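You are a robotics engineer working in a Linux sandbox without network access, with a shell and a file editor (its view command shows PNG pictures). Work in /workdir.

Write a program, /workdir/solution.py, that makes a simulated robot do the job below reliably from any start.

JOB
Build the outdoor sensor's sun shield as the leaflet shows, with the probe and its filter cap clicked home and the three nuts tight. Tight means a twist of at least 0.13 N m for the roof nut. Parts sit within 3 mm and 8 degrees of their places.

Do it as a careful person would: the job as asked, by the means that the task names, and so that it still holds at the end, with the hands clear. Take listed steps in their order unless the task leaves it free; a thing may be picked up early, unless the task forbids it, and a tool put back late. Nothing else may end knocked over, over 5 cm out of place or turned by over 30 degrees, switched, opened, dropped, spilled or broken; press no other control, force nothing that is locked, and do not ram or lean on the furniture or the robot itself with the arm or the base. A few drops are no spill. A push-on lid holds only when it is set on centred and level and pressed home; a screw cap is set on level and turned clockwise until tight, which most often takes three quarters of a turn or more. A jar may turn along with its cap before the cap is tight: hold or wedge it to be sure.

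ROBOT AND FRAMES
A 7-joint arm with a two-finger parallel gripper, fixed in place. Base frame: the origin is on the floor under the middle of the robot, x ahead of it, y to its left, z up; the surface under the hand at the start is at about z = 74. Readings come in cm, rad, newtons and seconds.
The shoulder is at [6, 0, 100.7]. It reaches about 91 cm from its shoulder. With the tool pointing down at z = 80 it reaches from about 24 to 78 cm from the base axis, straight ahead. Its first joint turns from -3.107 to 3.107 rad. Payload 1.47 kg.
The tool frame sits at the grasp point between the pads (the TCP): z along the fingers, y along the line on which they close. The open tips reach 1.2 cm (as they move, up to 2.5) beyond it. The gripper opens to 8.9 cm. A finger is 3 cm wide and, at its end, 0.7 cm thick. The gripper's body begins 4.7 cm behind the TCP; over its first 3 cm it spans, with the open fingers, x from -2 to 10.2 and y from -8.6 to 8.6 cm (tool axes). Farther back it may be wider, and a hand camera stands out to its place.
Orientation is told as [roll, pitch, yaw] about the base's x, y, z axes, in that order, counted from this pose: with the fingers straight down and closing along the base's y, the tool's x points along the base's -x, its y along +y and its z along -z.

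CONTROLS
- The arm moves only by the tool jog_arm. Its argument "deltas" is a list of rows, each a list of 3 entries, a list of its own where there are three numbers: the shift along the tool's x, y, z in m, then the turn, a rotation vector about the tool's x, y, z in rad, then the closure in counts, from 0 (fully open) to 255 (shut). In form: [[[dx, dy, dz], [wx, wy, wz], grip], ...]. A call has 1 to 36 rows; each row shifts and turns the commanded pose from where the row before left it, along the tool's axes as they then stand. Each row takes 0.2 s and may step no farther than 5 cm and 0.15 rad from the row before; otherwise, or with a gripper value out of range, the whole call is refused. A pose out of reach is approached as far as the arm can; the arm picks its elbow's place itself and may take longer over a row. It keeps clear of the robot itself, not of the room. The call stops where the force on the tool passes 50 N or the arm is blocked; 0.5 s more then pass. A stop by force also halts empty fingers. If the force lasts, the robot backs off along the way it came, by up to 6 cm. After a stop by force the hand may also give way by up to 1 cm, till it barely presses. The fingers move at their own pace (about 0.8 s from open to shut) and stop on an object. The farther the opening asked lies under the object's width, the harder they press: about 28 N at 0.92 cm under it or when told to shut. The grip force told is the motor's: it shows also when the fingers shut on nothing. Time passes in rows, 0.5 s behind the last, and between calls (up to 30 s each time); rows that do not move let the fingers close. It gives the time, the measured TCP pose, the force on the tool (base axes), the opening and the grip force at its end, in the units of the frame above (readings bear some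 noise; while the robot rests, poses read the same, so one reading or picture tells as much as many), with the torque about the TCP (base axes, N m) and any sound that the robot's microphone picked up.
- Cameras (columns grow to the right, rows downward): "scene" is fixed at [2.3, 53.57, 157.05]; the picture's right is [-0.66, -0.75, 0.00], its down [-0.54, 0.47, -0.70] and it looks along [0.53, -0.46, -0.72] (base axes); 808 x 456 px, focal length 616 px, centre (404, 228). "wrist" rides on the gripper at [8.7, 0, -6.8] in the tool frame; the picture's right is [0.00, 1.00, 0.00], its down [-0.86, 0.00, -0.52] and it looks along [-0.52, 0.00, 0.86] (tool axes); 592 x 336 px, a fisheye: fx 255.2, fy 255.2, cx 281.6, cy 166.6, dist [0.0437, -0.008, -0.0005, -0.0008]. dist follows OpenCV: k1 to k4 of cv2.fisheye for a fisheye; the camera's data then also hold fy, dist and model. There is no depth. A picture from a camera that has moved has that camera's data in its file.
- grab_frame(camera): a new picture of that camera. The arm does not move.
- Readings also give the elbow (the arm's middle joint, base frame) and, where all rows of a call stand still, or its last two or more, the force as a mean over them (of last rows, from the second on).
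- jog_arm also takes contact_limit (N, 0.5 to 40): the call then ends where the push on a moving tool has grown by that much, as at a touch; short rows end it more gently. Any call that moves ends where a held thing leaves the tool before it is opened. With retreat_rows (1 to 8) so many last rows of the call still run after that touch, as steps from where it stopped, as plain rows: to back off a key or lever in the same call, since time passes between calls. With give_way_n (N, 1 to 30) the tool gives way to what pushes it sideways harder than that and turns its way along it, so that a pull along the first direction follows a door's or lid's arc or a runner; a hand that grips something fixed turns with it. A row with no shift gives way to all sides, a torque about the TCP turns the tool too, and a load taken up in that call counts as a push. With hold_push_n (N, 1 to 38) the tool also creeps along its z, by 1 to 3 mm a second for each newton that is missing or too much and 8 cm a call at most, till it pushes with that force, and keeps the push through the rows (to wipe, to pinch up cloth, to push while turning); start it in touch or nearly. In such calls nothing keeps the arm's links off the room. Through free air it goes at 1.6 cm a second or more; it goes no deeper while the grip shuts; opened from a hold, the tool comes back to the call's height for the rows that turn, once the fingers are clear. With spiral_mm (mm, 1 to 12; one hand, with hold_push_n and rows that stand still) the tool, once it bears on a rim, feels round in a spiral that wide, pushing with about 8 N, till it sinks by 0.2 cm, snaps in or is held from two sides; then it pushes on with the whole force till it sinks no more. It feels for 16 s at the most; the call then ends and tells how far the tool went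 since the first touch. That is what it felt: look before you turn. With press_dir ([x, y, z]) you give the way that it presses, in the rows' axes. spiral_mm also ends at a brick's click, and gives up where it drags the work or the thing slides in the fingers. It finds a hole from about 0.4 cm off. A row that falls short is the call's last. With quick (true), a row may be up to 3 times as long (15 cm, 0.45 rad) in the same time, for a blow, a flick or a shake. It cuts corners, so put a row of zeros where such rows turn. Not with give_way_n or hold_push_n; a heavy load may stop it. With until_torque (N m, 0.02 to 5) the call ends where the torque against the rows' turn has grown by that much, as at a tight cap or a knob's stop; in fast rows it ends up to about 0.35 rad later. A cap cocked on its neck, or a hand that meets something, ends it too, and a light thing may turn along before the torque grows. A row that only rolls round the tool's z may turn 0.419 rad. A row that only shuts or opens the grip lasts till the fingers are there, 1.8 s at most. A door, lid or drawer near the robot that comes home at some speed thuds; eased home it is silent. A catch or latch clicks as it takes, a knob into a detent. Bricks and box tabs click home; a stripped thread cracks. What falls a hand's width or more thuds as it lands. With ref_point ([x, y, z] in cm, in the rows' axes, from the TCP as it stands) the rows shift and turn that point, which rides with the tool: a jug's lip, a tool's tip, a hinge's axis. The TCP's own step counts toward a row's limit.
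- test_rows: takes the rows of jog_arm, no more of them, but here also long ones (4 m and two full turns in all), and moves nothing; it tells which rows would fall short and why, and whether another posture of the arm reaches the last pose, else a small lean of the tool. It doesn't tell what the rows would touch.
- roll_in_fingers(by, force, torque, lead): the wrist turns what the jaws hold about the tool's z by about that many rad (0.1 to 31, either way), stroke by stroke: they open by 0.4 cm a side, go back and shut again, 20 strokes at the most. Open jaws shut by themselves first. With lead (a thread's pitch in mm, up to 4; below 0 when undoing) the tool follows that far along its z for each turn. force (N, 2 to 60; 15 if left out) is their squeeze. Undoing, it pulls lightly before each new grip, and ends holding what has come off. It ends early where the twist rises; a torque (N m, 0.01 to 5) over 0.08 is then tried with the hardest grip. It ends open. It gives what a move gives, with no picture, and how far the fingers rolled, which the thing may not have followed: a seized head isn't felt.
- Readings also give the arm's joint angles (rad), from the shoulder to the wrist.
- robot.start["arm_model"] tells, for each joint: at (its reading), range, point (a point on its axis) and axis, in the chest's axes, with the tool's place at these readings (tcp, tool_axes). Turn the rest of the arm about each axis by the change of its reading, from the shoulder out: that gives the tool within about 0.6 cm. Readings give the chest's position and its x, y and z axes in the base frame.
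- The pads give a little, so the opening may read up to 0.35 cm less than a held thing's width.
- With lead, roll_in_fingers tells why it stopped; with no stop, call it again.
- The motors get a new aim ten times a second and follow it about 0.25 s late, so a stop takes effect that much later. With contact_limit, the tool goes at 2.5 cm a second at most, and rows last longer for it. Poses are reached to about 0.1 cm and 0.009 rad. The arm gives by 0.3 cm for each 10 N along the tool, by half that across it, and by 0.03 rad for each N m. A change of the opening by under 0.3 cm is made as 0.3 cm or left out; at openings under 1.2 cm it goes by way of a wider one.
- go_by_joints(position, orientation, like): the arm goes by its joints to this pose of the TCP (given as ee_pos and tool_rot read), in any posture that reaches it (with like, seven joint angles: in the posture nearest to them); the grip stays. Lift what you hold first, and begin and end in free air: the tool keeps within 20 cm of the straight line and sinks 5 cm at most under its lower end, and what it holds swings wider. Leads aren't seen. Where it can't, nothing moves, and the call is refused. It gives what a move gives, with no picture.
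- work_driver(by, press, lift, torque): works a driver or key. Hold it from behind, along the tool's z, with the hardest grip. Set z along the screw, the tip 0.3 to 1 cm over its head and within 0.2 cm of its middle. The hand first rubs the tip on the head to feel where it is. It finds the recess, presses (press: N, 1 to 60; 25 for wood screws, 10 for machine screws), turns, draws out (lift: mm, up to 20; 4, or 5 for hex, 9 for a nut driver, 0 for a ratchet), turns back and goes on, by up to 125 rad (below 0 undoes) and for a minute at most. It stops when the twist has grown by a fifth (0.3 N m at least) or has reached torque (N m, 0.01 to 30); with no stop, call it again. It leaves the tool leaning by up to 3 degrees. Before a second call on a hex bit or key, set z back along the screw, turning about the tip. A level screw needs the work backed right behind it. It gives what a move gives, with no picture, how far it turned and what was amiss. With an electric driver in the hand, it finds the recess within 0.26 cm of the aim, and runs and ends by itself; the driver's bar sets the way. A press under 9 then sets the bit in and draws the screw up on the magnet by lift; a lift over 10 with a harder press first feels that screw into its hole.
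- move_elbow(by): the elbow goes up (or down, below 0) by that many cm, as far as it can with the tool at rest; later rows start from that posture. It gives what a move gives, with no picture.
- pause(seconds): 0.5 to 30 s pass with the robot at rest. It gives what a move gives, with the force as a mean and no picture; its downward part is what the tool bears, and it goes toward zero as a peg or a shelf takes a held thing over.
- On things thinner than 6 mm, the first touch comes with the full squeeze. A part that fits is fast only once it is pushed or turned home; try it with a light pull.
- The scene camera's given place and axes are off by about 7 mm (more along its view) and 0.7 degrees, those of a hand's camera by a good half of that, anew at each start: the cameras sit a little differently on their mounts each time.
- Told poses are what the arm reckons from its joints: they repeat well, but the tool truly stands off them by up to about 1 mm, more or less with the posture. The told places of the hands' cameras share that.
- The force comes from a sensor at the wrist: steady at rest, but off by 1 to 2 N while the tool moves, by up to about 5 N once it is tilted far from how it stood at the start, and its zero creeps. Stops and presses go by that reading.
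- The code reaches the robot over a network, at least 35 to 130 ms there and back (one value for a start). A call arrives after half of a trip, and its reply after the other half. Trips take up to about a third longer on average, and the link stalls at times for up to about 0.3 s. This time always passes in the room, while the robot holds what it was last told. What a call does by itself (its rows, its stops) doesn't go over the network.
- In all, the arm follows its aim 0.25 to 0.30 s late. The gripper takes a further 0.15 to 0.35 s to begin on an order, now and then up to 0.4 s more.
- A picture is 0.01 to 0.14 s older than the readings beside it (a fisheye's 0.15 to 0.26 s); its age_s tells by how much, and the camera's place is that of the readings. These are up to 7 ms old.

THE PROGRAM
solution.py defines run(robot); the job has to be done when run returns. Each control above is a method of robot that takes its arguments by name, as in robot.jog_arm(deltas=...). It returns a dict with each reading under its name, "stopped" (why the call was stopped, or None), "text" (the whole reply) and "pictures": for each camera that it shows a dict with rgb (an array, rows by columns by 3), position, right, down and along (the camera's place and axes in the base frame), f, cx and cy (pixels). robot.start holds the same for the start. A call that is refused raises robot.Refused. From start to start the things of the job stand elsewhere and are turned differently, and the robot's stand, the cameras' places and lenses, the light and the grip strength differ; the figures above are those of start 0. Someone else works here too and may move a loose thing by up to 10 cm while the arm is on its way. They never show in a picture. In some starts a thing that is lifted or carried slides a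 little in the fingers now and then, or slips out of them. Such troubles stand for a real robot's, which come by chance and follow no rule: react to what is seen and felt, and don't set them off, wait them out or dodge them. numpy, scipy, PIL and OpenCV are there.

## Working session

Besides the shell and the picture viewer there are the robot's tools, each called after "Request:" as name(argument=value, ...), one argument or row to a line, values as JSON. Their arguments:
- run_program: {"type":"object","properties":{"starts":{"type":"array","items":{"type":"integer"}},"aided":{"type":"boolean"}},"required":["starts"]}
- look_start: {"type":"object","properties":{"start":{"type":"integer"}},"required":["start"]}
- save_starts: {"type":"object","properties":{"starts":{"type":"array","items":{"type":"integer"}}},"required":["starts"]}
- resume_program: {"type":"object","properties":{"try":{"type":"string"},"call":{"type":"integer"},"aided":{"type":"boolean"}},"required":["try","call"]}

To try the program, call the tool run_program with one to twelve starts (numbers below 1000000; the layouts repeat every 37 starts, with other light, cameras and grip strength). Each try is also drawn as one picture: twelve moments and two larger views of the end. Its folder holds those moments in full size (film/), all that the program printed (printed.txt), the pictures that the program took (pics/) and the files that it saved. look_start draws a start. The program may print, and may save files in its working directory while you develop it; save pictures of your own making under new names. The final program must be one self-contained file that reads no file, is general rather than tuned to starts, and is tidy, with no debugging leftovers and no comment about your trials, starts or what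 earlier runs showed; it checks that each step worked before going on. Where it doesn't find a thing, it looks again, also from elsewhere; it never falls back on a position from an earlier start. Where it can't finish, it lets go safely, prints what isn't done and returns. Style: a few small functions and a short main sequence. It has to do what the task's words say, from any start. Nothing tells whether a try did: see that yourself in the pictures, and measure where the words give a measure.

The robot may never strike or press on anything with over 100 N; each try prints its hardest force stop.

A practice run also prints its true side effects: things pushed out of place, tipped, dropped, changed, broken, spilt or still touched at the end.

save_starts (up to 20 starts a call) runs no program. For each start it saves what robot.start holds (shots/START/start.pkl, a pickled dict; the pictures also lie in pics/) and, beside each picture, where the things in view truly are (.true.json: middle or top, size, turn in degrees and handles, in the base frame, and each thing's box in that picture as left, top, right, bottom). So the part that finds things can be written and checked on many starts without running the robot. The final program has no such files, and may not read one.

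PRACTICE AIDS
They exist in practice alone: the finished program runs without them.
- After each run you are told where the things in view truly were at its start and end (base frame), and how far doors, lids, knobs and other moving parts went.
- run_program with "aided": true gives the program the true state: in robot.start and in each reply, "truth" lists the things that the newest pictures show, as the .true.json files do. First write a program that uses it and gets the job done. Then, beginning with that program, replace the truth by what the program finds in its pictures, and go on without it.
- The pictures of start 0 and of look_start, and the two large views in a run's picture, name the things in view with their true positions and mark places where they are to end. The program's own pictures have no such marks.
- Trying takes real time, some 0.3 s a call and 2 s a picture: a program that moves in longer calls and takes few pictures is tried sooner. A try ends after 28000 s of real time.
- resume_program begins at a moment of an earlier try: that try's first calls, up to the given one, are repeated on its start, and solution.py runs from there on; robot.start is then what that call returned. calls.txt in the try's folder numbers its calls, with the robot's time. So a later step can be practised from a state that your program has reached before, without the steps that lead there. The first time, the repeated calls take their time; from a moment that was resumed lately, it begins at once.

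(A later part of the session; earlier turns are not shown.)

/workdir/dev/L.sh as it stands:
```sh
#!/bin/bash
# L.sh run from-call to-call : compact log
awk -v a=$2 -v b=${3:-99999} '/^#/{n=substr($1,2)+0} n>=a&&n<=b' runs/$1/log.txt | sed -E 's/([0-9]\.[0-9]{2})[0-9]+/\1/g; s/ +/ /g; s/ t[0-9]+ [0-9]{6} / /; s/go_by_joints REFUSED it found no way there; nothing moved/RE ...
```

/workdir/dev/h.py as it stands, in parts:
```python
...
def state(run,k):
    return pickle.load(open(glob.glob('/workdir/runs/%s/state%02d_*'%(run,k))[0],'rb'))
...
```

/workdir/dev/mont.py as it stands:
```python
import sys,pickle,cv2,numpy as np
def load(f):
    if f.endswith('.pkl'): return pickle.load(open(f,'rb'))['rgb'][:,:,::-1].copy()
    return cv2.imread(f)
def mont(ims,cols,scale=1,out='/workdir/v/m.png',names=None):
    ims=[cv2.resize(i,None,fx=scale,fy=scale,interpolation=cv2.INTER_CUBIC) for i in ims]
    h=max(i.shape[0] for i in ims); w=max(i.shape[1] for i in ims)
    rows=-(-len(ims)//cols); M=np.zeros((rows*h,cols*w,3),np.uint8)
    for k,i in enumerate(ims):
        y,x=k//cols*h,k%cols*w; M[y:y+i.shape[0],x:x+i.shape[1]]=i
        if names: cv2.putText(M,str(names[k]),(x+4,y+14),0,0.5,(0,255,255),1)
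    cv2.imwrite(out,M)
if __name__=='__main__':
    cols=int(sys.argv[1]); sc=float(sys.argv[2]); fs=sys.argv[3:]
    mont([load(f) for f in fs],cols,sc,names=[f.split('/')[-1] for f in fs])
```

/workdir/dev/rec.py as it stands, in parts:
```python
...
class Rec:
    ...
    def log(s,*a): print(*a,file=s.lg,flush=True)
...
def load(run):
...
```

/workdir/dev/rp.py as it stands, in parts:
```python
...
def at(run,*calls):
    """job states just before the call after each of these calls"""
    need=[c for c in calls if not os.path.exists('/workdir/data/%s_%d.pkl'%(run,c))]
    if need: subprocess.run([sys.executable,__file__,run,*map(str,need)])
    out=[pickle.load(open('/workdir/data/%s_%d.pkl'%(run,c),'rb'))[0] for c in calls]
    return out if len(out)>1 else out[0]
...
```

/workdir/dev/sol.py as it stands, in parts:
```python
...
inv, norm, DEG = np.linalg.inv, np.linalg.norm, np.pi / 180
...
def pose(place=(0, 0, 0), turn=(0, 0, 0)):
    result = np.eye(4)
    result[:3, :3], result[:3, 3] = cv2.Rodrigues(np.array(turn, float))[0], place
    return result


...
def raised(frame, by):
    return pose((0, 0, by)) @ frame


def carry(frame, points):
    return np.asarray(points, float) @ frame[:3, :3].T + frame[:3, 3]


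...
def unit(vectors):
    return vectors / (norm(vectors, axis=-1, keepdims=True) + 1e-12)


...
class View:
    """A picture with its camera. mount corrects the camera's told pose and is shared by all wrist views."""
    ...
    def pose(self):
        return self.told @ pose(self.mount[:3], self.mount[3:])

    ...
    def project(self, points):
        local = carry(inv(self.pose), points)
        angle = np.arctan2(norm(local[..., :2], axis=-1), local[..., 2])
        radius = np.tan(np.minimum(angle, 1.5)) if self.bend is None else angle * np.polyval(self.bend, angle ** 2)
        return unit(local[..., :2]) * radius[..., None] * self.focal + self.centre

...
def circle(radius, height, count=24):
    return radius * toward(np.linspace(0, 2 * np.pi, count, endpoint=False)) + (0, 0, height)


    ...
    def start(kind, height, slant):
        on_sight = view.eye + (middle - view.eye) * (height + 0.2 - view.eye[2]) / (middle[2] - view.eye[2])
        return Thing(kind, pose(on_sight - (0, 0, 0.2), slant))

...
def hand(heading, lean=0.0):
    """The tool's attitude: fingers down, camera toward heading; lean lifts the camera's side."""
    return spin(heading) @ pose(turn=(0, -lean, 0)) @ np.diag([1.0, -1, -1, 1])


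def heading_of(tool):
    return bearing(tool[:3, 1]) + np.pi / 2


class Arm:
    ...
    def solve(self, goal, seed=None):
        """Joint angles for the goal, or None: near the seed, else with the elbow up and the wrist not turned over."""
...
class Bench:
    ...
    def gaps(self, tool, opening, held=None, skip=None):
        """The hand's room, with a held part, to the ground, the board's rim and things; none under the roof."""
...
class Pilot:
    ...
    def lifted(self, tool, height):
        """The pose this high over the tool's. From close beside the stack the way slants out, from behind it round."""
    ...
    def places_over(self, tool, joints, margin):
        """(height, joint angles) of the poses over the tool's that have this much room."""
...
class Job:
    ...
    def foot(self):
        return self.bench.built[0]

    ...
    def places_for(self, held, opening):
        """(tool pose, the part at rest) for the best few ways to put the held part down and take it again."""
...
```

```bash
cd /workdir && for s in 40 65; do sed -n '/X built/,$p' runs/029_start$s/log.txt | grep -E '   T|   X' | cut -c1-260; grep -h ' rol ' runs/029_start$s/log.txt | cut -c1-330; done
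```

```text
   X built
   T [('d foot', [57.0, -5.0, 82.9], -90.0, 0), ('of nut', [60.3, -5.0, 91.3], 20.0, 0)]
   X verify 2.07 [(0.005, 0.11), (0.017, 0.15)]
   T [('d foot', [57.0, -5.0, 82.9], -91.0, 0), ('of nut', [60.3, -5.0, 91.3], 20.0, 0)]
   T [('d foot', [57.0, -5.0, 82.9], -91.0, 0)]
   X verify 2.07 [(0.003, 0.14), (0.015, 0.13), (0.029, 0.13), (0.042, 0.16)]
   T [('d foot', [57.0, -5.0, 82.9], -91.0, 0)]
   T [('d foot', [57.0, -5.0, 82.9], -91.0, 0), ('of nut', [55.4, -7.8, 91.3], 2.0, 0)]
   X verify 2.07 [(0.006, 0.22)]
   T [('d foot', [57.0, -5.0, 82.9], -91.0, 0), ('of nut', [55.4, -7.8, 91.3], 1.0, 0)]
#518 rol screw_on<fit_part<build<run<<module> t883 143506 [60.25, -4.98, 94.24] F [-0.4, 0.0, -0.1] w 3.13  {'fingers rolled': '13.998', 'strokes': '6'}
#519 rol screw_on<fit_part<build<run<<module> t942 144403 [60.32, -4.95, 94.08] F [-0.4, 0.3, 0.2] w 3.13  {'fingers rolled': '13.998', 'strokes': '6'}
#520 rol screw_on<fit_part<build<run<<module> t979 145027 [60.29, -4.92, 94.02] F [-0.3, 0.0, 0.4] w 3.08 the twist at the wrist rose to the torque asked for {'fingers rolled': '8.029', 'strokes': '5'}
#562 rol screw_on<fit_part<build<run<<module> t1102 150335 [55.48, -2.11, 94.35] F [-0.5, -0.1, 0.3] w 3.13  {'fingers rolled': '13.998', 'strokes': '6'}
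#563 rol screw_on<fit_part<build<run<<module> t1152 151136 [55.41, -2.09, 94.1] F [-0.5, -0.4, 0.4] w 3.13  {'fingers rolled': '13.998', 'strokes': '6'}
#564 rol screw_on<fit_part<build<run<<module> t1198 152034 [55.47, -2.04, 94.04] F [-0.2, -0.4, 0.5] w 3.08 the twist at the wrist rose to the torque asked for {'fingers rolled': '8.587', 'strokes': '5'}
#605 rol screw_on<fit_part<build<run<<module> t1304 153125 [55.42, -7.78, 94.43] F [-0.3, -0.7, 0.5] w 3.13  {'fingers rolled': '13.998', 'strokes': '6'}
#606 rol screw_on<fit_part<build<run<<module> t1354 153853 [55.45, -7.75, 94.24] F [-0.2, -0.8, 0.8] w 3.13  {'fingers rolled': '13.998', 'strokes': '6'}
#607 rol screw_on<fit_part<build<run<<module> t1400 154559 [55.41, -7.8, 94.19] F [-0.4, -0.8, 0.8] w 3.08 the twist at the wrist rose to the torque asked for {'fingers rolled': '8.622', 'strokes': '5'}
   X built
   T [('d foot', [61.3, -6.3, 82.9], -91.0, 0)]
   X verify 2.08 [(0.005, 0.1), (0.017, 0.22)]
   T [('d foot', [61.3, -6.3, 82.9], -91.0, 0)]
   T [('d foot', [61.3, -6.3, 82.9], -91.0, 0), ('of nut', [59.7, -3.5, 91.3], -15.0, 0)]
   X verify 2.08 [(0.002, 0.2)]
   T [('d foot', [61.3, -6.3, 82.9], -91.0, 0), ('of nut', [59.7, -3.5, 91.3], -15.0, 0)]
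   T [('d foot', [61.3, -6.3, 82.9], -91.0, 0), ('of nut', [59.6, -9.1, 91.3], -78.0, 0)]
   X verify 2.05 [(0.011, 0.19)]
   T [('d foot', [61.3, -6.3, 82.9], -91.0, 0), ('of nut', [59.6, -9.1, 91.3], -79.0, 0)]
#579 rol screw_on<fit_part<build<run<<module> t982 144636 [64.65, -6.37, 94.45] F [0.1, 0.2, -0.2] w 3.14  {'fingers rolled': '13.998', 'strokes': '6'}
#580 rol screw_on<fit_part<build<run<<module> t1042 145627 [64.67, -6.38, 94.31] F [-0.2, 0.3, -0.1] w 3.14  {'fingers rolled': '13.998', 'strokes': '6'}
#581 rol screw_on<fit_part<build<run<<module> t1080 150255 [64.69, -6.35, 94.28] F [0.0, 0.3, 0.0] w 3.07 the twist at the wrist rose to the torque asked for {'fingers rolled': '8.186', 'strokes': '5'}
#620 rol screw_on<fit_part<build<run<<module> t1202 151733 [59.7, -3.41, 94.47] F [-0.1, -0.1, 0.1] w 3.14  {'fingers rolled': '13.998', 'strokes': '6'}
#621 rol screw_on<fit_part<build<run<<module> t1253 152613 [59.71, -3.34, 94.26] F [0.2, -0.2, -0.1] w 3.14  {'fingers rolled': '13.998', 'strokes': '6'}
#622 rol screw_on<fit_part<build<run<<module> t1300 153407 [59.68, -3.35, 94.15] F [-0.2, 0.4, -0.1] w 3.07 the twist at the wrist rose to the torque asked for {'fingers rolled': '8.744', 'strokes': '6'}
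#711 rol screw_on<fit_part<build<run<<module> t1491 154838 [59.62, -9.06, 94.38] F [0.1, 0.5, 0.0] w 3.2  {'fingers rolled': '13.998', 'strokes': '6'}
#712 rol screw_on<fit_part<build<run<<module> t1542 155722 [59.6, -9.07, 94.22] F [-0.2, -0.1, -0.1] w 3.17  {'fingers rolled': '13.998', 'strokes': '6'}
#713 rol screw_on<fit_part<build<run<<module> t1587 160556 [59.61, -8.99, 94.14] F [-0.4, 0.6, -0.1] w 3.17 the twist at the wrist rose to the torque asked for {'fingers rolled': '8.779', 'strokes': '5'}
```

```bash
cd /workdir && for s in 38 39 45 46 47 68; do echo "== $s"; grep -E '!!|Error|GiveUp|thud|crack|leant|   X|== step (9|12|13|14|15)' runs/029_start$s/log.txt | cut -c1-230; done
```

```text
== 38
   X laid [('sleeve', 11.9, False), ('sleeve', 7.3, True), ('sleeve', 6.3, True), ('nut', 6.6, True), ('nut', 10.6, False), ('nut', 7.2, True)]
   !! ring: it is not where it was; looking again
== step 9 sleeve cpu 139
== step 12 roof cpu 163
== step 13 nut cpu 166
== step 14 nut cpu 172
== step 15 nut cpu 197
   X built
== 39
   X laid [('sleeve', 7.5, True), ('sleeve', 11.8, False), ('sleeve', 7.1, True), ('nut', 7.4, True), ('nut', 7.1, True), ('nut', 14.9, False)]
== step 9 sleeve cpu 116
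== step 12 roof cpu 142
   !! roof: it slipped out of the fingers; looking again
== step 13 nut cpu 164
== step 14 nut cpu 171
   !! nut: the fingers met something; looking again
== step 15 nut cpu 212
   !! nut: the fingers met something; looking again
   X built
== 45
   X the fingers met something
   X laid [('sleeve', 7.0, True), ('sleeve', 14.7, False), ('sleeve', 33.9, False), ('nut', 7.2, True), ('nut', 7.1, True), ('nut', 11.9, False)]
== step 9 sleeve cpu 138
== step 12 roof cpu 158
== step 13 nut cpu 161
== step 14 nut cpu 169
   !! nut: the hand does not get over it; looking again
== step 15 nut cpu 219
   X built
== 46
   X slip ring [63.36  3.85 88.18] from axis 15.2
   X sees [(array([ 54.29, -43.71,  76.32]), False), (array([74.81, 25.81, 76.32]), False), (array([54.16, 23.5 , 76.32]), False), (array([64.01,  3.39, 76.33]), False)]
== step 9 sleeve cpu 109
   X slip sleeve [ 57.8  -11.54  95.06] from axis 2.0
#457 jog follow<grip t756 141528 [57.8, -11.54, 95.06] F [-0.8, 0.4, 0.1] w 2.44  {'heard': 'thud'}
   X sees [(array([ 66.93, -22.76,  75.6 ]), True), (array([50.77,  0.25, 75.9 ]), False)]
   X the fingers cannot get at it
   X sees [(array([ 66.92, -22.77,  75.59]), True)]
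   !! sleeve: the fingers cannot get at it; looking again
== step 12 roof cpu 198
== step 13 nut cpu 201
== step 14 nut cpu 208
   X slip nut [ 59.76 -11.92  97.62] from axis 2.7
#702 jog follow<grip t1196 144507 [59.76, -11.92, 97.62] F [-0.4, 0.0, -0.6] w 3.25  {'heard': 'thud'}
   X sees [(array([ 57.57, -33.25,  75.99]), True), (array([46.23, -7.2 , 75.08]), False)]
== step 15 nut cpu 236
   X slip nut [54.74 -8.67 96.42] from axis 0.6
#788 jog follow<grip t1375 145717 [54.73, -8.67, 96.43] F [0.1, -0.5, 0.3] w 3.31  {'heard': 'thud'}
   X sees [(array([ 60.06, -10.16,  91.27]), False)]
   !! nut: it slipped out of the fingers; looking again
   !! nut: the foot is not where it was; looking again
sol.GiveUp: there is no place to put the nut down
== 47
   X slip probe [ 61.34 -16.17  93.17] from axis 8.9
#44 jog follow<grip t108 133428 [61.33, -16.18, 93.16] F [0.6, 0.3, 0.2] w 2.55  {'heard': 'thud'}
   X sees [(array([ 63.33, -16.13,  78.29]), False)]
   X slip cap [ 65.36 -14.77  85.52] from axis 8.6
   X sees [(array([ 62.53, -14.34,  75.79]), True)]
   X slip ring [ 54.36 -25.16  88.49] from axis 16.0
   X sees [(array([67.56, 10.06, 76.32]), False), (array([ 54.19, -43.04,  76.32]), False), (array([67.66, 23.66, 76.32]), False), (array([54.23, 23.64, 76.32]), False), (array([ 55.2 , -25.34,  77.41]), False)]
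   X slip shut louvre [ 61.52 -23.62  95.29] from axis 14.1
#522 jog follow<grip t952 142112 [61.52, -23.63, 95.29] F [0.1, 0.6, -0.8] w 6.03  {'heard': 'thud'}
   X sees [(array([ 60.63, -21.98,  76.35]), False)]
== step 9 sleeve cpu 213
   X slip sleeve [55.86 -1.96 95.6 ] from axis 7.6
#590 jog follow<grip t1076 142635 [55.85, -1.95, 95.6] F [0.1, 0.5, -0.3] w 2.43  {'heard': 'thud'}
   X sees [(array([44.64, -0.55, 74.58]), True), (array([50.55, -0.02, 75.89]), False), (array([60.59,  0.03, 75.9 ]), False)]
== step 12 roof cpu 256
== step 13 nut cpu 260
   X slip nut [ 55.61 -18.9   88.86] from axis 8.6
#763 jog follow<grip t1364 144429 [55.62, -18.88, 88.97] F [0.2, 0.8, -0.6] w 3.24  {'heard': 'thud'}
   X sees [(array([ 62.35, -20.84,  76.08]), False), (array([ 59.47, -17.69,  76.09]), False), (array([ 46.19, -18.24,  75.09]), False)]
sol.GiveUp: there is no place to put the nut down
== 68
== step 9 sleeve cpu 73
== step 12 roof cpu 98
== step 13 nut cpu 102
== step 14 nut cpu 110
#555 jog follow<travel<approach t1099 145040 [60.79, -20.37, 96.17] F [0.6, -0.2, -0.4] w 0.0 stopped in row 8: the held thing left the tool; the commanded pose is  {'heard': 'thud'}
   !! nut: it slipped out of the fingers; looking again
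== step 15 nut cpu 136
   !! nut: the fingers did not close on it; looking again
   !! nut: the fingers met something; looking again
   !! nut: the fingers met something; looking again
   !! nut: the fingers met something; looking again
   !! nut: the fingers met something; looking again
   !! nut: the fingers met something; looking again
   !! nut: the fingers met something; looking again
   !! nut: the fingers met something; looking again
   !! nut: the fingers did not close on it; looking again
   X built
```

```bash
cd /workdir && cat > dev/t73.py <<'EOF'
from h import *
for run in ('029_start40','029_start65'):
    R=load(run); on=False
    for l in open('runs/%s/log.txt'%run):
        on|='X built' in l
        if on and l.startswith('#') and ('verify' in l and 'travel' not in l and 'pic' not in l):
            n=int(l.split()[0][1:]); o=R[n][2]; print(n,l.split()[2][:22],o['ft_force'],o['moment'],o['width'],o['tool_rot'][2],o['grip_force'])
EOF
python3 dev/t73.py | grep -v creep | cut -c1-120
```

```text
614 follow<verify<run [-0.2, -0.6, 0.8] [0.08, -0.02, -0.02] 2.88 3.14 0.0
621 follow<verify<run [1.8, 0.9, 0.7] [0.23, -0.09, 0.07] 2.07 3.136 28.1
622 follow<verify<run [1.0, 2.3, 0.7] [0.11, -0.1, 0.11] 2.07 3.124 28.2
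624 follow<verify [-0.3, -0.6, 0.5] [0.08, -0.02, -0.03] 2.88 3.124 0.1
629 follow<verify<run [-0.4, -0.7, 0.5] [0.09, -0.04, -0.02] 2.88 2.098 0.1
636 follow<verify<run [-1.3, -1.4, 0.5] [0.14, -0.09, 0.11] 2.07 2.086 27.8
637 follow<verify<run [-0.8, -1.2, 0.5] [0.06, 0.11, 0.1] 2.07 2.074 27.6
638 follow<verify<run [-3.1, -1.2, 1.1] [0.14, -0.09, 0.1] 2.07 2.06 28.2
639 follow<verify<run [-1.3, -1.0, 0.6] [0.11, -0.04, 0.13] 2.07 2.047 27.5
641 follow<verify [-0.5, -0.7, 0.5] [0.1, -0.06, -0.03] 2.88 2.045 0.0
646 follow<verify<run [-0.5, -0.6, 0.7] [0.06, -0.06, -0.03] 2.88 -2.093 0.1
653 follow<verify<run [-0.4, -0.4, 0.5] [0.12, -0.05, 0.19] 2.07 -2.098 27.6
655 follow<verify [-0.6, -0.7, 0.4] [0.08, -0.07, -0.02] 2.88 -2.107 0.0
720 follow<verify<run [-0.3, 0.9, 0.2] [-0.13, -0.05, 0.0] 2.88 -3.142 0.0
725 follow<verify<run [0.1, 1.1, 0.3] [-0.09, -0.05, 0.11] 2.08 3.138 28.4
726 follow<verify<run [0.0, 0.9, 0.0] [-0.11, -0.01, 0.23] 2.08 3.126 27.5
728 follow<verify [0.1, 0.5, 0.1] [-0.06, 0.01, 0.0] 2.88 3.118 0.0
733 follow<verify<run [0.0, 0.5, 0.1] [-0.07, 0.0, 0.01] 2.88 2.096 0.0
740 follow<verify<run [-0.4, 0.0, -0.1] [-0.09, -0.16, 0.19] 2.08 2.089 27.7
742 follow<verify [-0.5, 0.4, 0.1] [-0.06, -0.08, 0.01] 2.88 2.079 0.0
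747 follow<verify<run [0.0, 0.5, 0.1] [-0.07, 0.0, 0.0] 2.88 -2.092 0.1
754 follow<verify<run [-0.5, 0.7, -0.1] [-0.05, 0.04, 0.2] 2.05 -2.104 28.3
756 follow<verify [-0.3, 0.8, 0.1] [-0.11, -0.03, 0.0] 2.94 -2.104 0.0
```

```bash
cd /workdir && dev/L.sh 029_start73 60 90 | cut -c1-200; tail -22 runs/029_start73/log.txt | grep -v '^#' | cut -c1-160
```

```text
#60 jog follow<press<push_in [60.0,-5.0,81.96] F [-1.3,-0.6,14.9] w 1.4 
#61 jog follow<press<push_in [59.88,-5.04,81.57] F [-0.9,-0.1,12.3] w 1.4 {'heard': 'snap'}
#62 jog follow<press<push_in [59.87,-5.02,81.56] F [0.1,0.0,0.2] w 1.4 
 > pressed 1 [-0.02 -0.04 0.08]
#63 jog follow<grip [59.79,-5.02,81.46] F [-1.7,-0.8,-2.6] w 1.94 
#64 jog follow<is_seated [59.8,-5.07,87.52] F [-1.6,-0.7,-2.7] w 1.94 
 > foot 0.72 [61.9 -5.12 74.96] [-0.04 -0.09 0.08] [-0.04 0.09 0.06]
 > placed probe 0.63 [ 0. 0. -0.11]
 T [('d foot',[62.0,-5.0,82.9],0),(' probe',[62.0,-5.0,80.1],1)]
#66 jog follow<run [59.8,-5.07,87.52] F [-1.8,-0.7,-2.6] w 1.94 
== step 1 cap cpu 39
#67 jog follow<travel<view_of [59.88,-5.11,102.52] F [-1.8,-0.8,-2.7] w 1.94 
#68 go_ travel<view_of<find<hover [72.16,-14.21,100.4] F [-0.2,-0.5,-0.7] w 1.94 
#69 jog follow<travel<view_of [72.14,-14.17,85.41] F [-0.5,-0.1,-0.9] w 1.94 
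#71 go_ travel<view_of<find<hover [74.32,-5.75,95.57] F [-0.8,0.3,-0.5] w 1.94 
#72 jog follow<travel<view_of [74.28,-5.72,80.53] F [-0.7,0.2,-0.3] w 1.94 
 > disc roof 0.69 [ 72.4 -24.96 76.24]
 > refit cap [ 77.6 -15.24 75.79] 0.42 0.92
 > mouth 0.54 0.39
 > grasp 0.68 0 True 87.27
#74 jog follow<grip [74.26,-5.72,80.52] F [-0.8,0.3,-0.3] w 3.17 
#75 go_ travel<hover<pick<build [77.64,-14.96,84.53] F [-0.3,0.3,0.2] w 3.17 
#76 jog follow<travel<hover [77.62,-14.95,81.61] F [-0.2,0.2,0.2] w 3.17 
 > refit cap [ 77.71 -15.54 75.8 ] 0.36 0.82
 > mouth 0.82 0.19
 > grasp 7.05 2 False 268.04
#78 jog follow<travel<hover [77.59,-14.88,84.63] F [0.0,0.2,0.2] w 3.17 
#79 go_ travel<hover<pick<build [77.76,-15.58,81.55] F [-0.3,0.3,0.3] w 3.17 
 > refit cap [ 77.63 -15.29 75.8 ] 0.37 0.93
 > mouth 0.33 0.63
 > grasp 6.47 2 False 268.24
#81 jog follow<pick<build [77.68,-15.47,78.91] F [-0.3,0.2,0.2] w 3.17 
#82 jog follow<creep<pick [77.59,-15.48,78.44] F [-0.3,0.2,0.1] w 3.17 
#83 jog follow<creep<pick [77.64,-15.5,78.18] F [-0.3,0.5,0.3] w 3.17 
#84 jog follow<creep<pick [77.64,-15.51,77.86] F [-0.2,0.1,0.3] w 3.17 
#85 jog follow<grip [77.61,-15.53,77.85] F [0.0,0.1,0.2] w 1.58 
#86 jog follow<pick [77.61,-15.54,79.38] F [-0.3,0.2,-0.1] w 1.58 
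#87 jog follow<pick [77.47,-15.6,81.82] F [-0.2,0.1,0.0] w 1.58 
 > held False 0.21 [ 0.01 0.01 -0. ] 0.0 0.2 [ 0.01 0. -0. ] 0.0
 > mouth 0.5 0.87
 > detour True
 > detour False
 > detour True
 > detour False
 > detour True
 > detour False
 > detour True
 > detour False
 > detour True
 > detour False
 > detour True
 > detour False
Traceback (most recent call last):
sol.GiveUp: there is no place to put the cap down

   > held False 0.21 [ 0.01  0.01 -0.  ] 0.0 0.2 [ 0.01  0.   -0.  ] 0.0
   > mouth 0.5 0.87
   > detour True
   > detour False
   > detour True
   > detour False
   > detour True
   > detour False
   > detour True
   > detour False
   > detour True
   > detour False
   > detour True
   > detour False
Traceback (most recent call last):
  File "solution.py", line 70, in run
    job.build(*step)
    ~~~~~~~~~^^^^^^^
  File "sol.py", line 1495, in build
  File "sol.py", line 1315, in put_down
sol.GiveUp: there is no place to put the cap down
```

```bash
cd /workdir && dev/L.sh 029_start47 775 800 | cut -c1-200; echo; dev/L.sh 029_start46 786 865 | cut -c1-220
```

```text
#776 go_ travel<view_of<look_at_foot<take_stock [55.67,-9.65,96.7] F [0.6,0.4,-0.8] w 3.24 
 > stock [ 56.98 -10.02 76.36] -1.1
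 T [('of nut',[46.1,-18.2,75.1],-2.0,0),('of nut',[59.4,-17.7,76.1],-80.0,180)]
 X sees [(array([ 62.35,-20.84,76.08]),False),(array([ 59.47,-17.69,76.09]),False),(array([ 46.19,-18.24,75.09]),False)]
#778 jog follow<travel<view_of [55.66,-9.66,99.75] F [0.3,0.6,-1.1] w 3.24 
#779 go_ travel<view_of<find<hover [57.96,-22.89,91.72] F [0.5,0.5,-1.1] w 3.24 
#780 jog follow<travel<view_of [57.86,-22.96,85.66] F [0.1,0.7,-0.8] w 3.24 
#782 go_ travel<view_of<find<hover [56.65,-27.22,80.8] F [0.7,1.2,-1.1] w 3.24 
 > refit nut [ 59.41 -17.68 76.08] 0.39 0.98
 > grasp 13.32 4 False -57.44
#784 jog follow<grip [56.6,-27.25,80.78] F [0.3,1.2,-0.8] w 3.63 
#785 go_ travel<hover<pick<build [60.94,-21.37,91.31] F [0.2,0.7,-0.6] w 3.63 
#786 jog follow<travel<hover [59.96,-18.44,81.44] F [0.2,0.7,-0.7] w 3.63 
 > refit nut [ 59.42 -17.62 76.08] 0.34 0.97
 > grasp 12.87 4 False -57.25
#788 jog follow<pick<build [59.98,-18.49,78.82] F [0.4,0.4,-0.3] w 3.63 
#789 jog follow<creep<pick [59.98,-18.4,78.31] F [0.1,0.3,-0.4] w 3.63 
#790 jog follow<creep<pick [59.97,-18.43,78.14] F [0.8,0.0,-0.6] w 3.63 
#791 jog follow<creep<pick [60.0,-18.53,77.95] F [0.5,0.1,-0.6] w 3.63 
#792 jog follow<creep<pick [59.88,-18.52,77.84] F [2.3,-1.2,-1.0] w 3.63 
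#793 jog follow<creep<pick [59.93,-18.49,77.83] F [0.3,-1.9,-0.7] w 3.63 
#794 jog follow<grip [59.99,-18.47,77.84] F [0.5,-1.9,-0.7] w 2.07 
#795 jog follow<pick [59.95,-18.5,79.31] F [0.8,-2.1,-1.2] w 2.07 
#796 jog follow<pick [59.99,-18.31,81.78] F [0.8,0.8,-1.0] w 2.07 
 > held False 0.26 [ 0.01 0.03 -0. ] 0.0 0.26 [ 0. 0.03 -0.01] 0.0
Traceback (most recent call last):
sol.GiveUp: there is no place to put the nut down


#786 jog follow<travel [54.75,-8.69,111.33] F [-0.3,-0.6,-0.2] w 2.12 
#787 jog follow<travel<let_slip [54.74,-8.67,96.42] F [0.0,-0.3,0.1] w 2.12 
 X slip nut [54.74 -8.67 96.42] from axis 0.6
#788 jog follow<grip [54.73,-8.67,96.43] F [0.1,-0.5,0.3] w 3.31 {'heard': 'thud'}
#789 jog follow<let_slip [54.72,-8.58,99.45] F [0.2,-0.1,-0.2] w 3.31 
#790 jog follow<travel<view_of [54.7,-8.73,105.46] F [0.2,-0.9,-0.2] w 3.31 
#791 go_ travel<view_of<survey [82.42,-15.25,115.5] F [1.3,-2.3,1.1] w 3.31 
#792 go_ travel<view_of<survey [65.86,-4.98,105.59] F [-0.5,0.7,-0.1] w 3.31 
#794 go_ travel<view_of<survey<take_stock [67.43,3.5,103.67] F [-0.2,0.2,-0.4] w 3.31 
#796 go_ travel<view_of<survey<take_stock [62.1,0.63,98.04] F [0.0,0.7,-0.4] w 3.31 
#798 go_ travel<view_of<survey<take_stock [62.15,-20.63,98.05] F [0.0,0.8,-0.3] w 3.31 
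#800 go_ travel<view_of<survey<take_stock [58.03,-25.95,103.58] F [0.3,0.4,-0.6] w 3.31 
#802 go_ travel<view_of<look_at_foot<take_stock [57.81,-10.07,102.38] F [-0.2,0.4,-0.6] w 3.31 
 > stock [56.66 -9.66 76.37] 7.87
 T [('of nut',[55.4,-7.2,91.7],129.0,0),('of nut',[60.3,-10.0,91.7],174.0,0)]
 X sees [(array([ 60.06,-10.16,91.27]),False)]
#804 go_ travel<view_of<find<hover [58.21,-9.85,102.23] F [-0.1,0.5,-0.3] w 3.31 
#806 go_ travel<view_of<find<hover [60.69,-11.88,102.23] F [0.1,0.0,-0.5] w 3.31 
 > refit nut [60.24 -9.94 91.27] 0.17 0.64
 > grasp 1.17 0 False -60.0
#808 go_ travel<hover<pick<build [60.63,-10.59,97.59] F [0.0,0.5,-0.5] w 3.31 
 > refit nut [60.2 -9.64 91.27] 0.72 1.0
 > grasp 0.85 0 False -60.0
#810 jog follow<pick<build [60.57,-10.32,95.04] F [0.1,0.7,-0.4] w 3.31 
#811 jog follow<creep<pick [60.58,-10.3,94.57] F [-0.1,0.5,-0.2] w 3.31 
#812 jog follow<creep<pick [60.67,-10.32,94.35] F [-0.2,0.4,-0.8] w 3.31 
#813 jog follow<creep<pick [60.55,-10.37,94.12] F [-0.2,0.9,-0.7] w 3.31 
#814 jog follow<creep<pick [60.59,-10.28,94.07] F [-0.3,0.6,-0.6] w 3.31 
#815 jog follow<creep<pick [60.56,-10.4,94.25] F [-0.6,0.7,-0.6] w 3.31 
#816 jog follow<grip [60.56,-10.4,94.11] F [0.1,0.7,-0.8] w 2.09 
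#817 jog follow<pick [60.66,-10.37,95.58] F [0.1,0.0,-14.2] w 2.15 
#818 jog follow<pick [60.59,-10.34,98.07] F [0.0,0.5,-14.7] w 2.15 
 > held False 0.41 [-0.04 0.03 0. ] 0.0 0.36 [-0. 0. 0.07] 0.0
#820 jog follow<travel<approach [60.72,-10.39,101.19] F [-0.3,0.3,-15.1] w 2.15 
#821 go_ travel<approach<thread_on<screw_on [55.86,-13.53,102.9] F [0.1,1.1,-1.4] w 0.0 the held thing left the tool; the commanded pose is now the measured o 
 !! nut: it slipped out of the fingers; looking again
#822 go_ travel<view_of<survey<take_stock [59.98,-12.99,105.55] F [-0.3,0.6,-0.5] w 0.0 
#824 go_ travel<view_of<survey<take_stock [59.31,3.29,103.62] F [-0.6,0.3,-0.8] w 0.0 
#826 go_ travel<view_of<survey<take_stock [55.66,0.69,98.07] F [-0.1,0.4,-0.6] w 0.0 
#828 go_ travel<view_of<survey<take_stock [52.89,-19.79,98.05] F [0.0,0.6,-0.4] w 0.0 
#830 go_ travel<view_of<survey<take_stock [59.4,-28.64,103.62] F [-0.2,0.7,-0.7] w 0.0 
#832 go_ travel<view_of<look_at_foot<take_stock [55.39,-14.58,96.7] F [-0.2,0.4,-0.7] w 0.0 
 > stock [ 55.68 -13.28 76.35] 67.87
#834 jog follow<travel<view_of [55.34,-14.6,99.73] F [0.0,0.7,-0.8] w 0.0 
#835 go_ travel<view_of<find<hover [55.41,-15.47,102.21] F [-0.4,0.7,-1.0] w 0.0 
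#837 go_ travel<view_of<find<hover [58.52,-14.7,102.17] F [-0.4,0.8,-0.4] w 0.0 
 > refit nut [ 57.49 -15.94 91.25] 0.82 1.0
 > grasp 0.65 0 False -60.0
#839 jog follow<grip [58.51,-14.71,102.19] F [-0.3,0.7,-0.5] w 3.6 
#840 go_ travel<hover<pick<build [57.52,-16.01,97.62] F [0.0,0.5,-0.1] w 3.6 
 > refit nut [ 57.17 -15.76 91.26] 0.61 1.0
 > grasp 0.15 0 False -60.0
#842 jog follow<pick<build [57.18,-15.75,95.02] F [0.0,0.3,-0.8] w 3.6 
#843 jog follow<creep<pick [57.17,-15.8,94.56] F [-0.4,0.4,-0.4] w 3.6 
#844 jog follow<creep<pick [57.19,-15.8,94.35] F [-0.4,0.5,-0.5] w 3.6 
#845 jog follow<creep<pick [57.2,-15.74,94.13] F [0.0,0.4,-0.6] w 3.6 
#846 jog follow<creep<pick [57.18,-15.74,94.08] F [-0.1,0.4,-0.7] w 3.6 
#847 jog follow<creep<pick [57.1,-15.83,94.06] F [-0.1,0.0,-0.9] w 3.6 
#848 jog follow<grip [57.14,-15.8,94.06] F [-0.2,0.3,-0.9] w 2.03 
#849 jog follow<pick [57.01,-15.82,95.17] F [-0.8,0.6,-15.1] w 2.0 
#850 jog follow<pick [57.13,-15.82,98.01] F [-0.1,0.5,-15.3] w 2.0 
 > held False 0.26 [-0.1 0.04 0. ] 0.0 0.35 [-0. 0.04 0.27] 0.0
#852 jog follow<travel<approach [57.11,-15.82,101.06] F [-0.2,0.3,-15.1] w 2.0 
#853 go_ travel<approach<thread_on<screw_on [57.7,-15.84,101.75] F [-0.5,0.7,-14.7] w 2.0 
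#854 jog follow<travel<approach [57.74,-15.88,95.7] F [-0.2,0.3,-14.7] w 2.0 
 > place 0.74 -37.22
 > held False 0.31 [-0.09 0. 0. ] 0.01 0.35 [ 0. -0. 0.15] 0.0
 > foot 0.18 [ 55.47 -13.42 74.98] [-0.22 -0.14 0.13] [0.13 0.07 1.85]
 !! nut: the foot is not where it was; looking again
#856 jog follow<travel<put_down [57.72,-15.84,105.7] F [0.0,0.6,-15.2] w 2.0 
#857 go_ travel<put_down [58.14,-30.09,93.99] F [1.8,7.7,23.5] w 2.0 
#858 jog follow<travel<put_down [58.17,-30.18,93.05] F [-0.7,1.1,-13.0] w 1.97 STOP 1
#859 go_ travel<put_down [58.61,-30.85,92.79] F [-1.6,1.6,-7.2] w 1.97 the force on the tool passed its limit at 56 N (the readings are from 
#860 go_ travel<put_down [58.83,-31.17,92.78] F [-2.5,2.0,-7.4] w 1.97 the force on the tool passed its limit at 58 N (the readings are from 
#861 go_ travel<put_down [58.92,-31.37,92.77] F [-2.9,2.3,-8.7] w 1.97 the force on the tool passed its limit at 59 N (the readings are from 
#862 go_ travel<put_down [59.04,-31.47,92.81] F [-4.1,3.4,-6.6] w 1.97 the force on the tool passed its limit at 54 N (the readings are from 
#863 go_ travel<put_down [59.16,-33.37,92.98] F [-2.0,5.4,-5.6] w 1.97 the force on the tool passed its limit at 65 N (the readings are from 
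Traceback (most recent call last):
sol.GiveUp: there is no place to put the nut down
```

```bash
cd /workdir && cat > dev/t74.py <<'EOF'
from h import *
import rp
job=rp.at('029_start73',87); arm,b,p=job.arm,job.bench,job.pilot
arm.pose=arm.aim; print(arm.pose[:3,3],arm.joints,heading_of(arm.pose)/DEG,np.arcsin(arm.pose[2,0])/DEG,job.origin)
print('room',b.gaps(arm.aim,arm.opening,arm.held))
j=arm.joints
for h in (0,3,6,10,15,21,27):
    j2=arm.solve(p.lifted(arm.aim,h),j); print(h,j2,b.gaps(p.lifted(arm.aim,h),arm.opening,arm.held)); j=j if j2 is None else j2
for tool,part in job.places_for(arm.held,arm.opening+1.2):
    jj=arm.solve(tool); print(tool[:3,3],heading_of(tool)/DEG,np.arcsin(tool[2,0])/DEG,jj,[h for h,_ in p.places_over(raised(tool,2),jj,1.5)],[h for h,_ in p.places_over(arm.aim,arm.joints,1.5)])
EOF
python3 dev/t74.py
```

```text
[ 77.601 -15.53   81.866] [-0.117  1.339 -0.086  0.363 -0.178  1.415  1.487] 268.4837670352466 15.136652887175691 [ 77.634 -15.293  75.797]
room [np.float64(4.007964989169963), np.float64(6.156843719738047), np.float64(3.99128407349213)]
0 None [np.float64(4.007964989169963), np.float64(6.156843719738047), np.float64(3.99128407349213)]
3 None [np.float64(7.007964989169963), np.float64(8.476224010045557), np.float64(5.9026956600594245)]
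6 None [np.float64(10.007964989169963), np.float64(11.125916696958848), np.float64(8.722495261064308)]
10 None [np.float64(14.007964989169963), np.float64(14.867376618621313), np.float64(11.101745398615966)]
15 None [np.float64(19.007964989169963), np.float64(19.687685719384397), np.float64(12.392244073282956)]
21 None [np.float64(25.007964989169963), np.float64(25.563338333317162), np.float64(15.295241336843581)]
27 None [np.float64(31.007964989169963), np.float64(31.232877162519404), np.float64(19.57828991095948)]
[65.94   9.203 77.901] 90.0 14.901613359872107 [ 0.005  0.681  0.088  1.659  0.285  0.805 -1.696] [0, 3, 6, 10, 15, 21, 27] []
[70.059  2.76  77.901] -59.99999999999998 14.901613359872107 [ 0.179  0.739 -0.093  1.58  -0.263  0.737  1.348] [0, 3, 6, 10, 15, 21, 27] []
[ 64.059 -18.829  77.901] 59.99999999999998 14.901613359872107 [-0.46   0.684  0.09   1.658  0.286  0.788 -1.64 ] [3, 6, 10, 15, 21, 27] []
[65.94   9.203 77.901] 90.0 14.901613359872107 [ 0.005  0.681  0.088  1.659  0.285  0.805 -1.696] [0, 3, 6, 10, 15, 21, 27] []
[70.059  2.76  77.901] -59.99999999999998 14.901613359872107 [ 0.179  0.739 -0.093  1.58  -0.263  0.737  1.348] [0, 3, 6, 10, 15, 21, 27] []
[ 64.059 -18.829  77.901] 59.99999999999998 14.901613359872107 [-0.46   0.684  0.09   1.658  0.286  0.788 -1.64 ] [3, 6, 10, 15, 21, 27] []
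```

```bash
cd /workdir && ls runs/029_start47/film | head -20; cat > dev/t75.py <<'EOF'
from h import *
import rp
for n in (793,796):
    job=rp.at('029_start47',n); arm,b,p=job.arm,job.bench,job.pilot
    print(arm.pose[:3,3],heading_of(arm.pose)/DEG,np.arcsin(arm.pose[2,0])/DEG,job.foot.middle,b.gaps(arm.pose,arm.opening,arm.held))
    roof=b.built[-1]; L=carry(inv(arm.pose),carry(roof.pose,circle(6,.2,90))); k=np.argsort(norm(L[:,:2],axis=1))[:1]; print(L[k], L[np.abs(L[:,1]).argsort()[:4]])
R=load('029_start47')
for n in range(786,797):
    o=R[n][2]
    if 'truth' in o: print(n,[(t['name'][-5:],t['centre'],t['tilt']) for t in o['truth'] if 'roof'==t['name'][-4:]],o.get('moment'))
EOF
python3 dev/t75.py
```

```text
00_0s.png
01_70s.png
02_111s.png
03_169s.png
04_252s.png
05_349s.png
06_494s.png
07_685s.png
08_942s.png
09_1106s.png
10_1293s.png
11_1435s.png
029_start47 763 AssertionError((763, 'jog_arm', 'grab_frame'))Traceback (most recent call last):
  File "/workdir/dev/t75.py", line 4, in <module>
    job=rp.at('029_start47',n); arm,b,p=job.arm,job.bench,job.pilot
  File "/workdir/dev/rp.py", line 34, in at
    out=[pickle.load(open('/workdir/data/%s_%d.pkl'%(run,c),'rb'))[0] for c in calls]
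                     ~~~~^^^^^^^^^^^^^^^^^^^^^^^^^^^^^^^^^^^^^^^^
FileNotFoundError: [Errno 2] No such file or directory: '/workdir/data/029_start47_793.pkl'
```

```bash
cd /workdir && cat > dev/t75.py <<'EOF'
from h import *
job=state('029_start47',13)[0]; b=job.bench; b.loose=[]
R=load('029_start47')
for n in (786,793,795,796):
    o=R[n][2]; T=pose(o['ee_pos'],Rotation.from_euler('xyz',o['tool_rot']).as_rotvec())@hand(np.pi)
    print(n,T[:3,3],heading_of(T)/DEG,np.arcsin(T[2,0])/DEG,b.gaps(T,o['width']),o['moment'],o['joint angles'])
    roof=b.built[-1]; L=carry(inv(T),carry(roof.pose,circle(6,.2,90))); print('   rim in tool',L[L[:,0].argmax()])
for n in range(776,798):
    o=R[n][2]
    if 'truth' in o: print(n,[(t['centre'],t['tilt']) for t in o['truth'] if 'roof'==t['name'][-4:]],end=' ')
EOF
python3 dev/t75.py
```

```text
786 [ 59.96 -18.44  81.44] -57.476057262773246 -12.891550390443525 [np.float64(3.738072718035923), np.float64(10.238879112331404), np.float64(0.8221047829097259)] [-0.09, 0.03, 0.03] [-0.37, 0.646, -0.009, 1.559, 0.15, 1.127, 0.548]
   rim in tool [-4.374 -2.28  -6.86 ]
793 [ 59.93 -18.49  77.83] -57.75659601266384 -13.00614194946969 [np.float64(0.12623735935483182), np.float64(8.70620397978278), np.float64(0.664177060388615)] [0.2, 0.06, 0.04] [-0.372, 0.702, -0.009, 1.576, 0.161, 1.052, 0.536]
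   rim in tool [ -5.234  -2.356 -10.351]
795 [ 59.95 -18.5   79.31] -57.439280705871305 -13.178029288008934 [np.float64(1.5285486592941737), np.float64(10.065338535142361), np.float64(0.6634573008450069)] [0.24, 0.11, 0.02] [-0.374, 0.679, -0.009, 1.567, 0.159, 1.086, 0.534]
   rim in tool [-4.933 -2.376 -8.888]
796 [ 59.99 -18.31  81.78] -57.361689161337104 -12.77695883141736 [np.float64(4.0083088921277295), np.float64(10.964819413008865), np.float64(0.6564766605740052)] [-0.12, 0.12, 0.04] [-0.365, 0.637, -0.014, 1.56, 0.152, 1.131, 0.548]
   rim in tool [-4.189 -2.191 -6.558]
776 [([57.0, -9.9, 90.2], 0)] 777 [([57.0, -9.9, 90.2], 0)] 778 [([57.0, -9.9, 90.2], 0)] 779 [([57.0, -9.9, 90.2], 0)] 780 [([57.0, -9.9, 90.2], 0)] 781 [([57.0, -9.9, 90.2], 0)] 782 [([57.0, -9.9, 90.2], 0)] 783 [([57.0, -9.9, 90.2], 0)] 784 [([57.0, -9.9, 90.2], 0)] 785 [([57.0, -9.9, 90.2], 0)] 786 [([57.0, -9.9, 90.2], 0)] 787 [([57.0, -9.9, 90.2], 0)] 788 [([57.1, -10.1, 90.9], 21)] 789 [([57.1, -10.1, 91.0], 24)] 790 [([57.1, -10.0, 90.9], 18)] 791 [([57.0, -9.9, 90.3], 4)] 792 [([57.0, -9.9, 90.2], 0)] 793 [([57.0, -9.9, 90.2], 0)] 794 [([57.0, -9.9, 90.2], 0)] 795 [([57.0, -9.8, 90.7], 9)] 796 [([57.0, -9.6, 91.6], 22)] 797 [([57.0, -9.6, 91.6], 22)] 
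```

View /workdir/runs/029_start47/film/11_1435s.png

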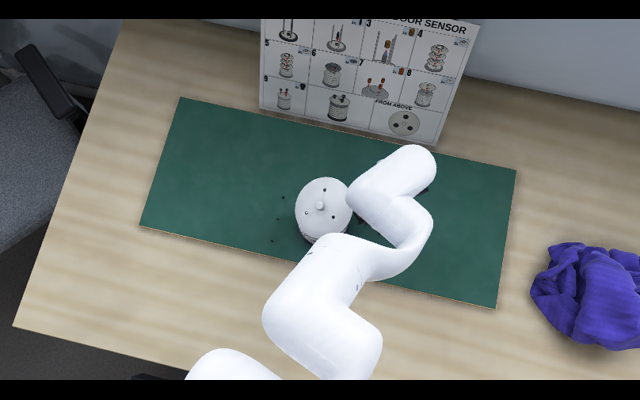

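```bash
cd /workdir && cat > dev/t76.py <<'EOF'
from h import *
ims=[]
for s in ('/tmp/sh/239','/tmp/sh/210','shots/38','/tmp/sh/235','/tmp/sh/224','shots/73'):
    st=pickle.load(open(s+'/start.pkl','rb')); v=View(st['pictures']['scene']); T=pose(st['ee_pos'],Rotation.from_euler('xyz',st['tool_rot']).as_rotvec())@hand(np.pi)
    c=np.round(v.project(carry(T,(0,0,-10)))).astype(int); h=75; k=4
    im=cv2.copyMakeBorder(np.uint8(v.rgb[:,:,::-1]),*[300]*4,0)[c[1]+300-h:c[1]+300+h,c[0]+300-h:c[0]+300+h]; im=cv2.resize(im,None,fx=k,fy=k,interpolation=cv2.INTER_CUBIC)
    for z,col in ((-7.7,(0,0,255)),(-10,(0,255,0)),(-14,(255,0,0))):
        for p in (v.project(carry(T,circle(4,z,40)))-c+h+.5)*k: cv2.circle(im,(int(p[0]),int(p[1])),1,col,-1)
    print(st['tool_rot'],carry(inv(T),v.eye)); ims.append(im)
cv2.imwrite('v/m.png',np.vstack([np.hstack(ims[:3]),np.hstack(ims[3:])]))
EOF
python3 dev/t76.py
```

```text
[0.0, -0.002, 0.0] [ 14.002 -57.81  -84.028]
[0.0, 0.0, 0.0] [ 10.26 -43.6  -83.19]
[0.0, 0.0, 0.0] [  8.12 -33.33 -73.12]
[0.002, 0.0, 0.0] [ 16.83  -37.256 -77.185]
[0.0, 0.0, 0.0] [  9.85 -23.29 -78.29]
[0.0, 0.0, 0.0] [ -0.09 -54.75 -79.43]
```

View /workdir/v/m.png

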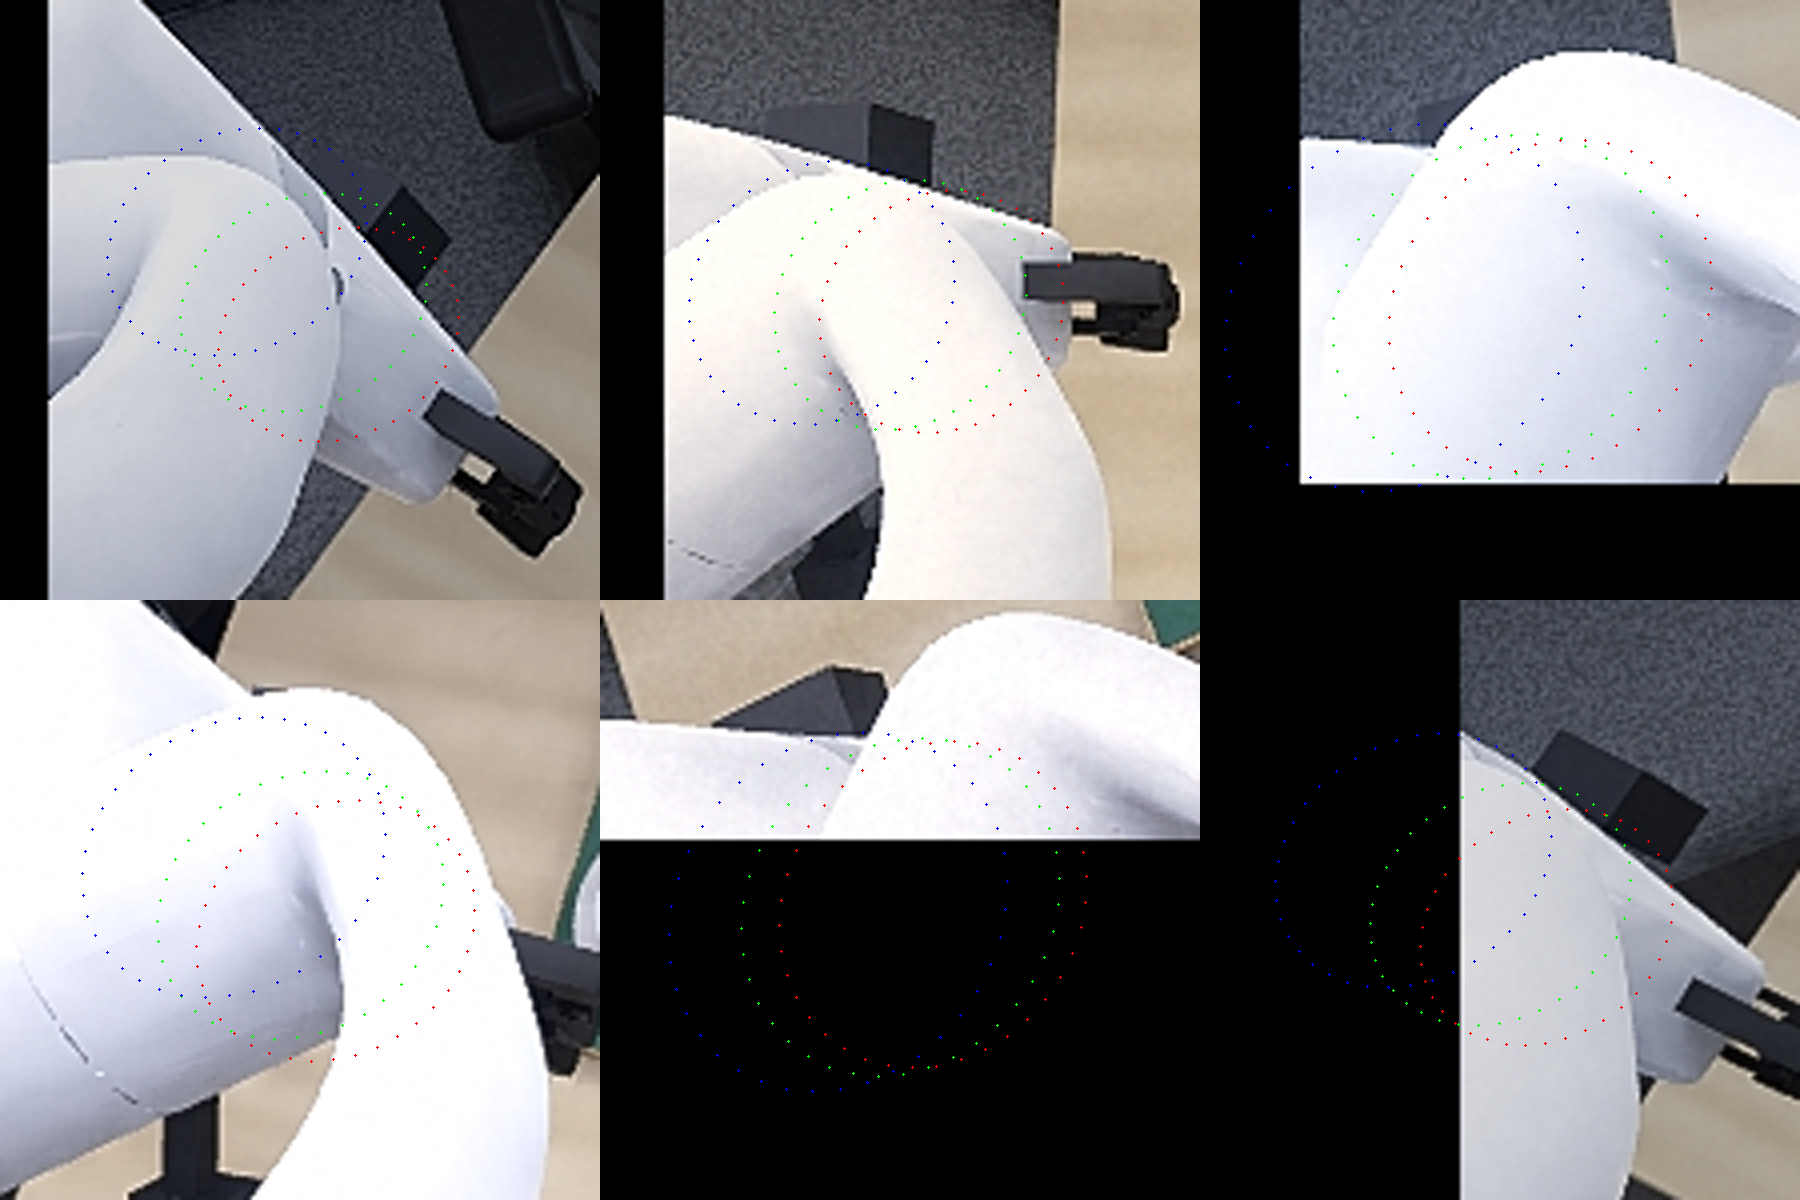

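```bash
cd /workdir && cat > dev/t76.py <<'EOF'
from h import *
ims=[]; C=[]
for s in glob.glob('/tmp/sh/*')+glob.glob('shots/*'):
    st=pickle.load(open(s+'/start.pkl','rb')); v=View(st['pictures']['scene']); T=pose(st['ee_pos'],Rotation.from_euler('xyz',st['tool_rot']).as_rotvec())@hand(np.pi)
    e=carry(inv(T),v.eye); C.append((abs(unit(e+(0,0,10))[1]),s,v,T,e))
for _,s,v,T,e in sorted(C,key=lambda c:-c[0])[:6]:
    c=np.round(v.project(carry(T,(0,0,-10)))).astype(int); h=55; k=5
    im=cv2.copyMakeBorder(np.uint8(v.rgb[:,:,::-1]),*[300]*4,0)[c[1]+300-h:c[1]+300+h,c[0]+300-h:c[0]+300+h]; im=cv2.resize(im,None,fx=k,fy=k,interpolation=cv2.INTER_CUBIC)
    for z,col in ((-7.7,(0,0,255)),(-10,(0,255,0)),(-14,(255,0,0))):
        for p in (v.project(carry(T,circle(4,z,40)))-c+h+.5)*k: cv2.circle(im,(int(p[0]),int(p[1])),1,col,-1)
    print(s,e); ims.append(im)
cv2.imwrite('v/m.png',np.vstack([np.hstack(ims[:3]),np.hstack(ims[3:])]))
EOF
python3 dev/t76.py
```

```text
shots/10 [  4.12 -62.94 -30.65]
shots/31 [ 23.29  86.06 -47.18]
/tmp/sh/223 [ 15.43 -72.36 -51.35]
/tmp/sh/232 [  8.79 -69.15 -52.01]
shots/21 [ 47.54   63.192 -20.814]
shots/14 [ 39.19   60.88  -39.938]
```

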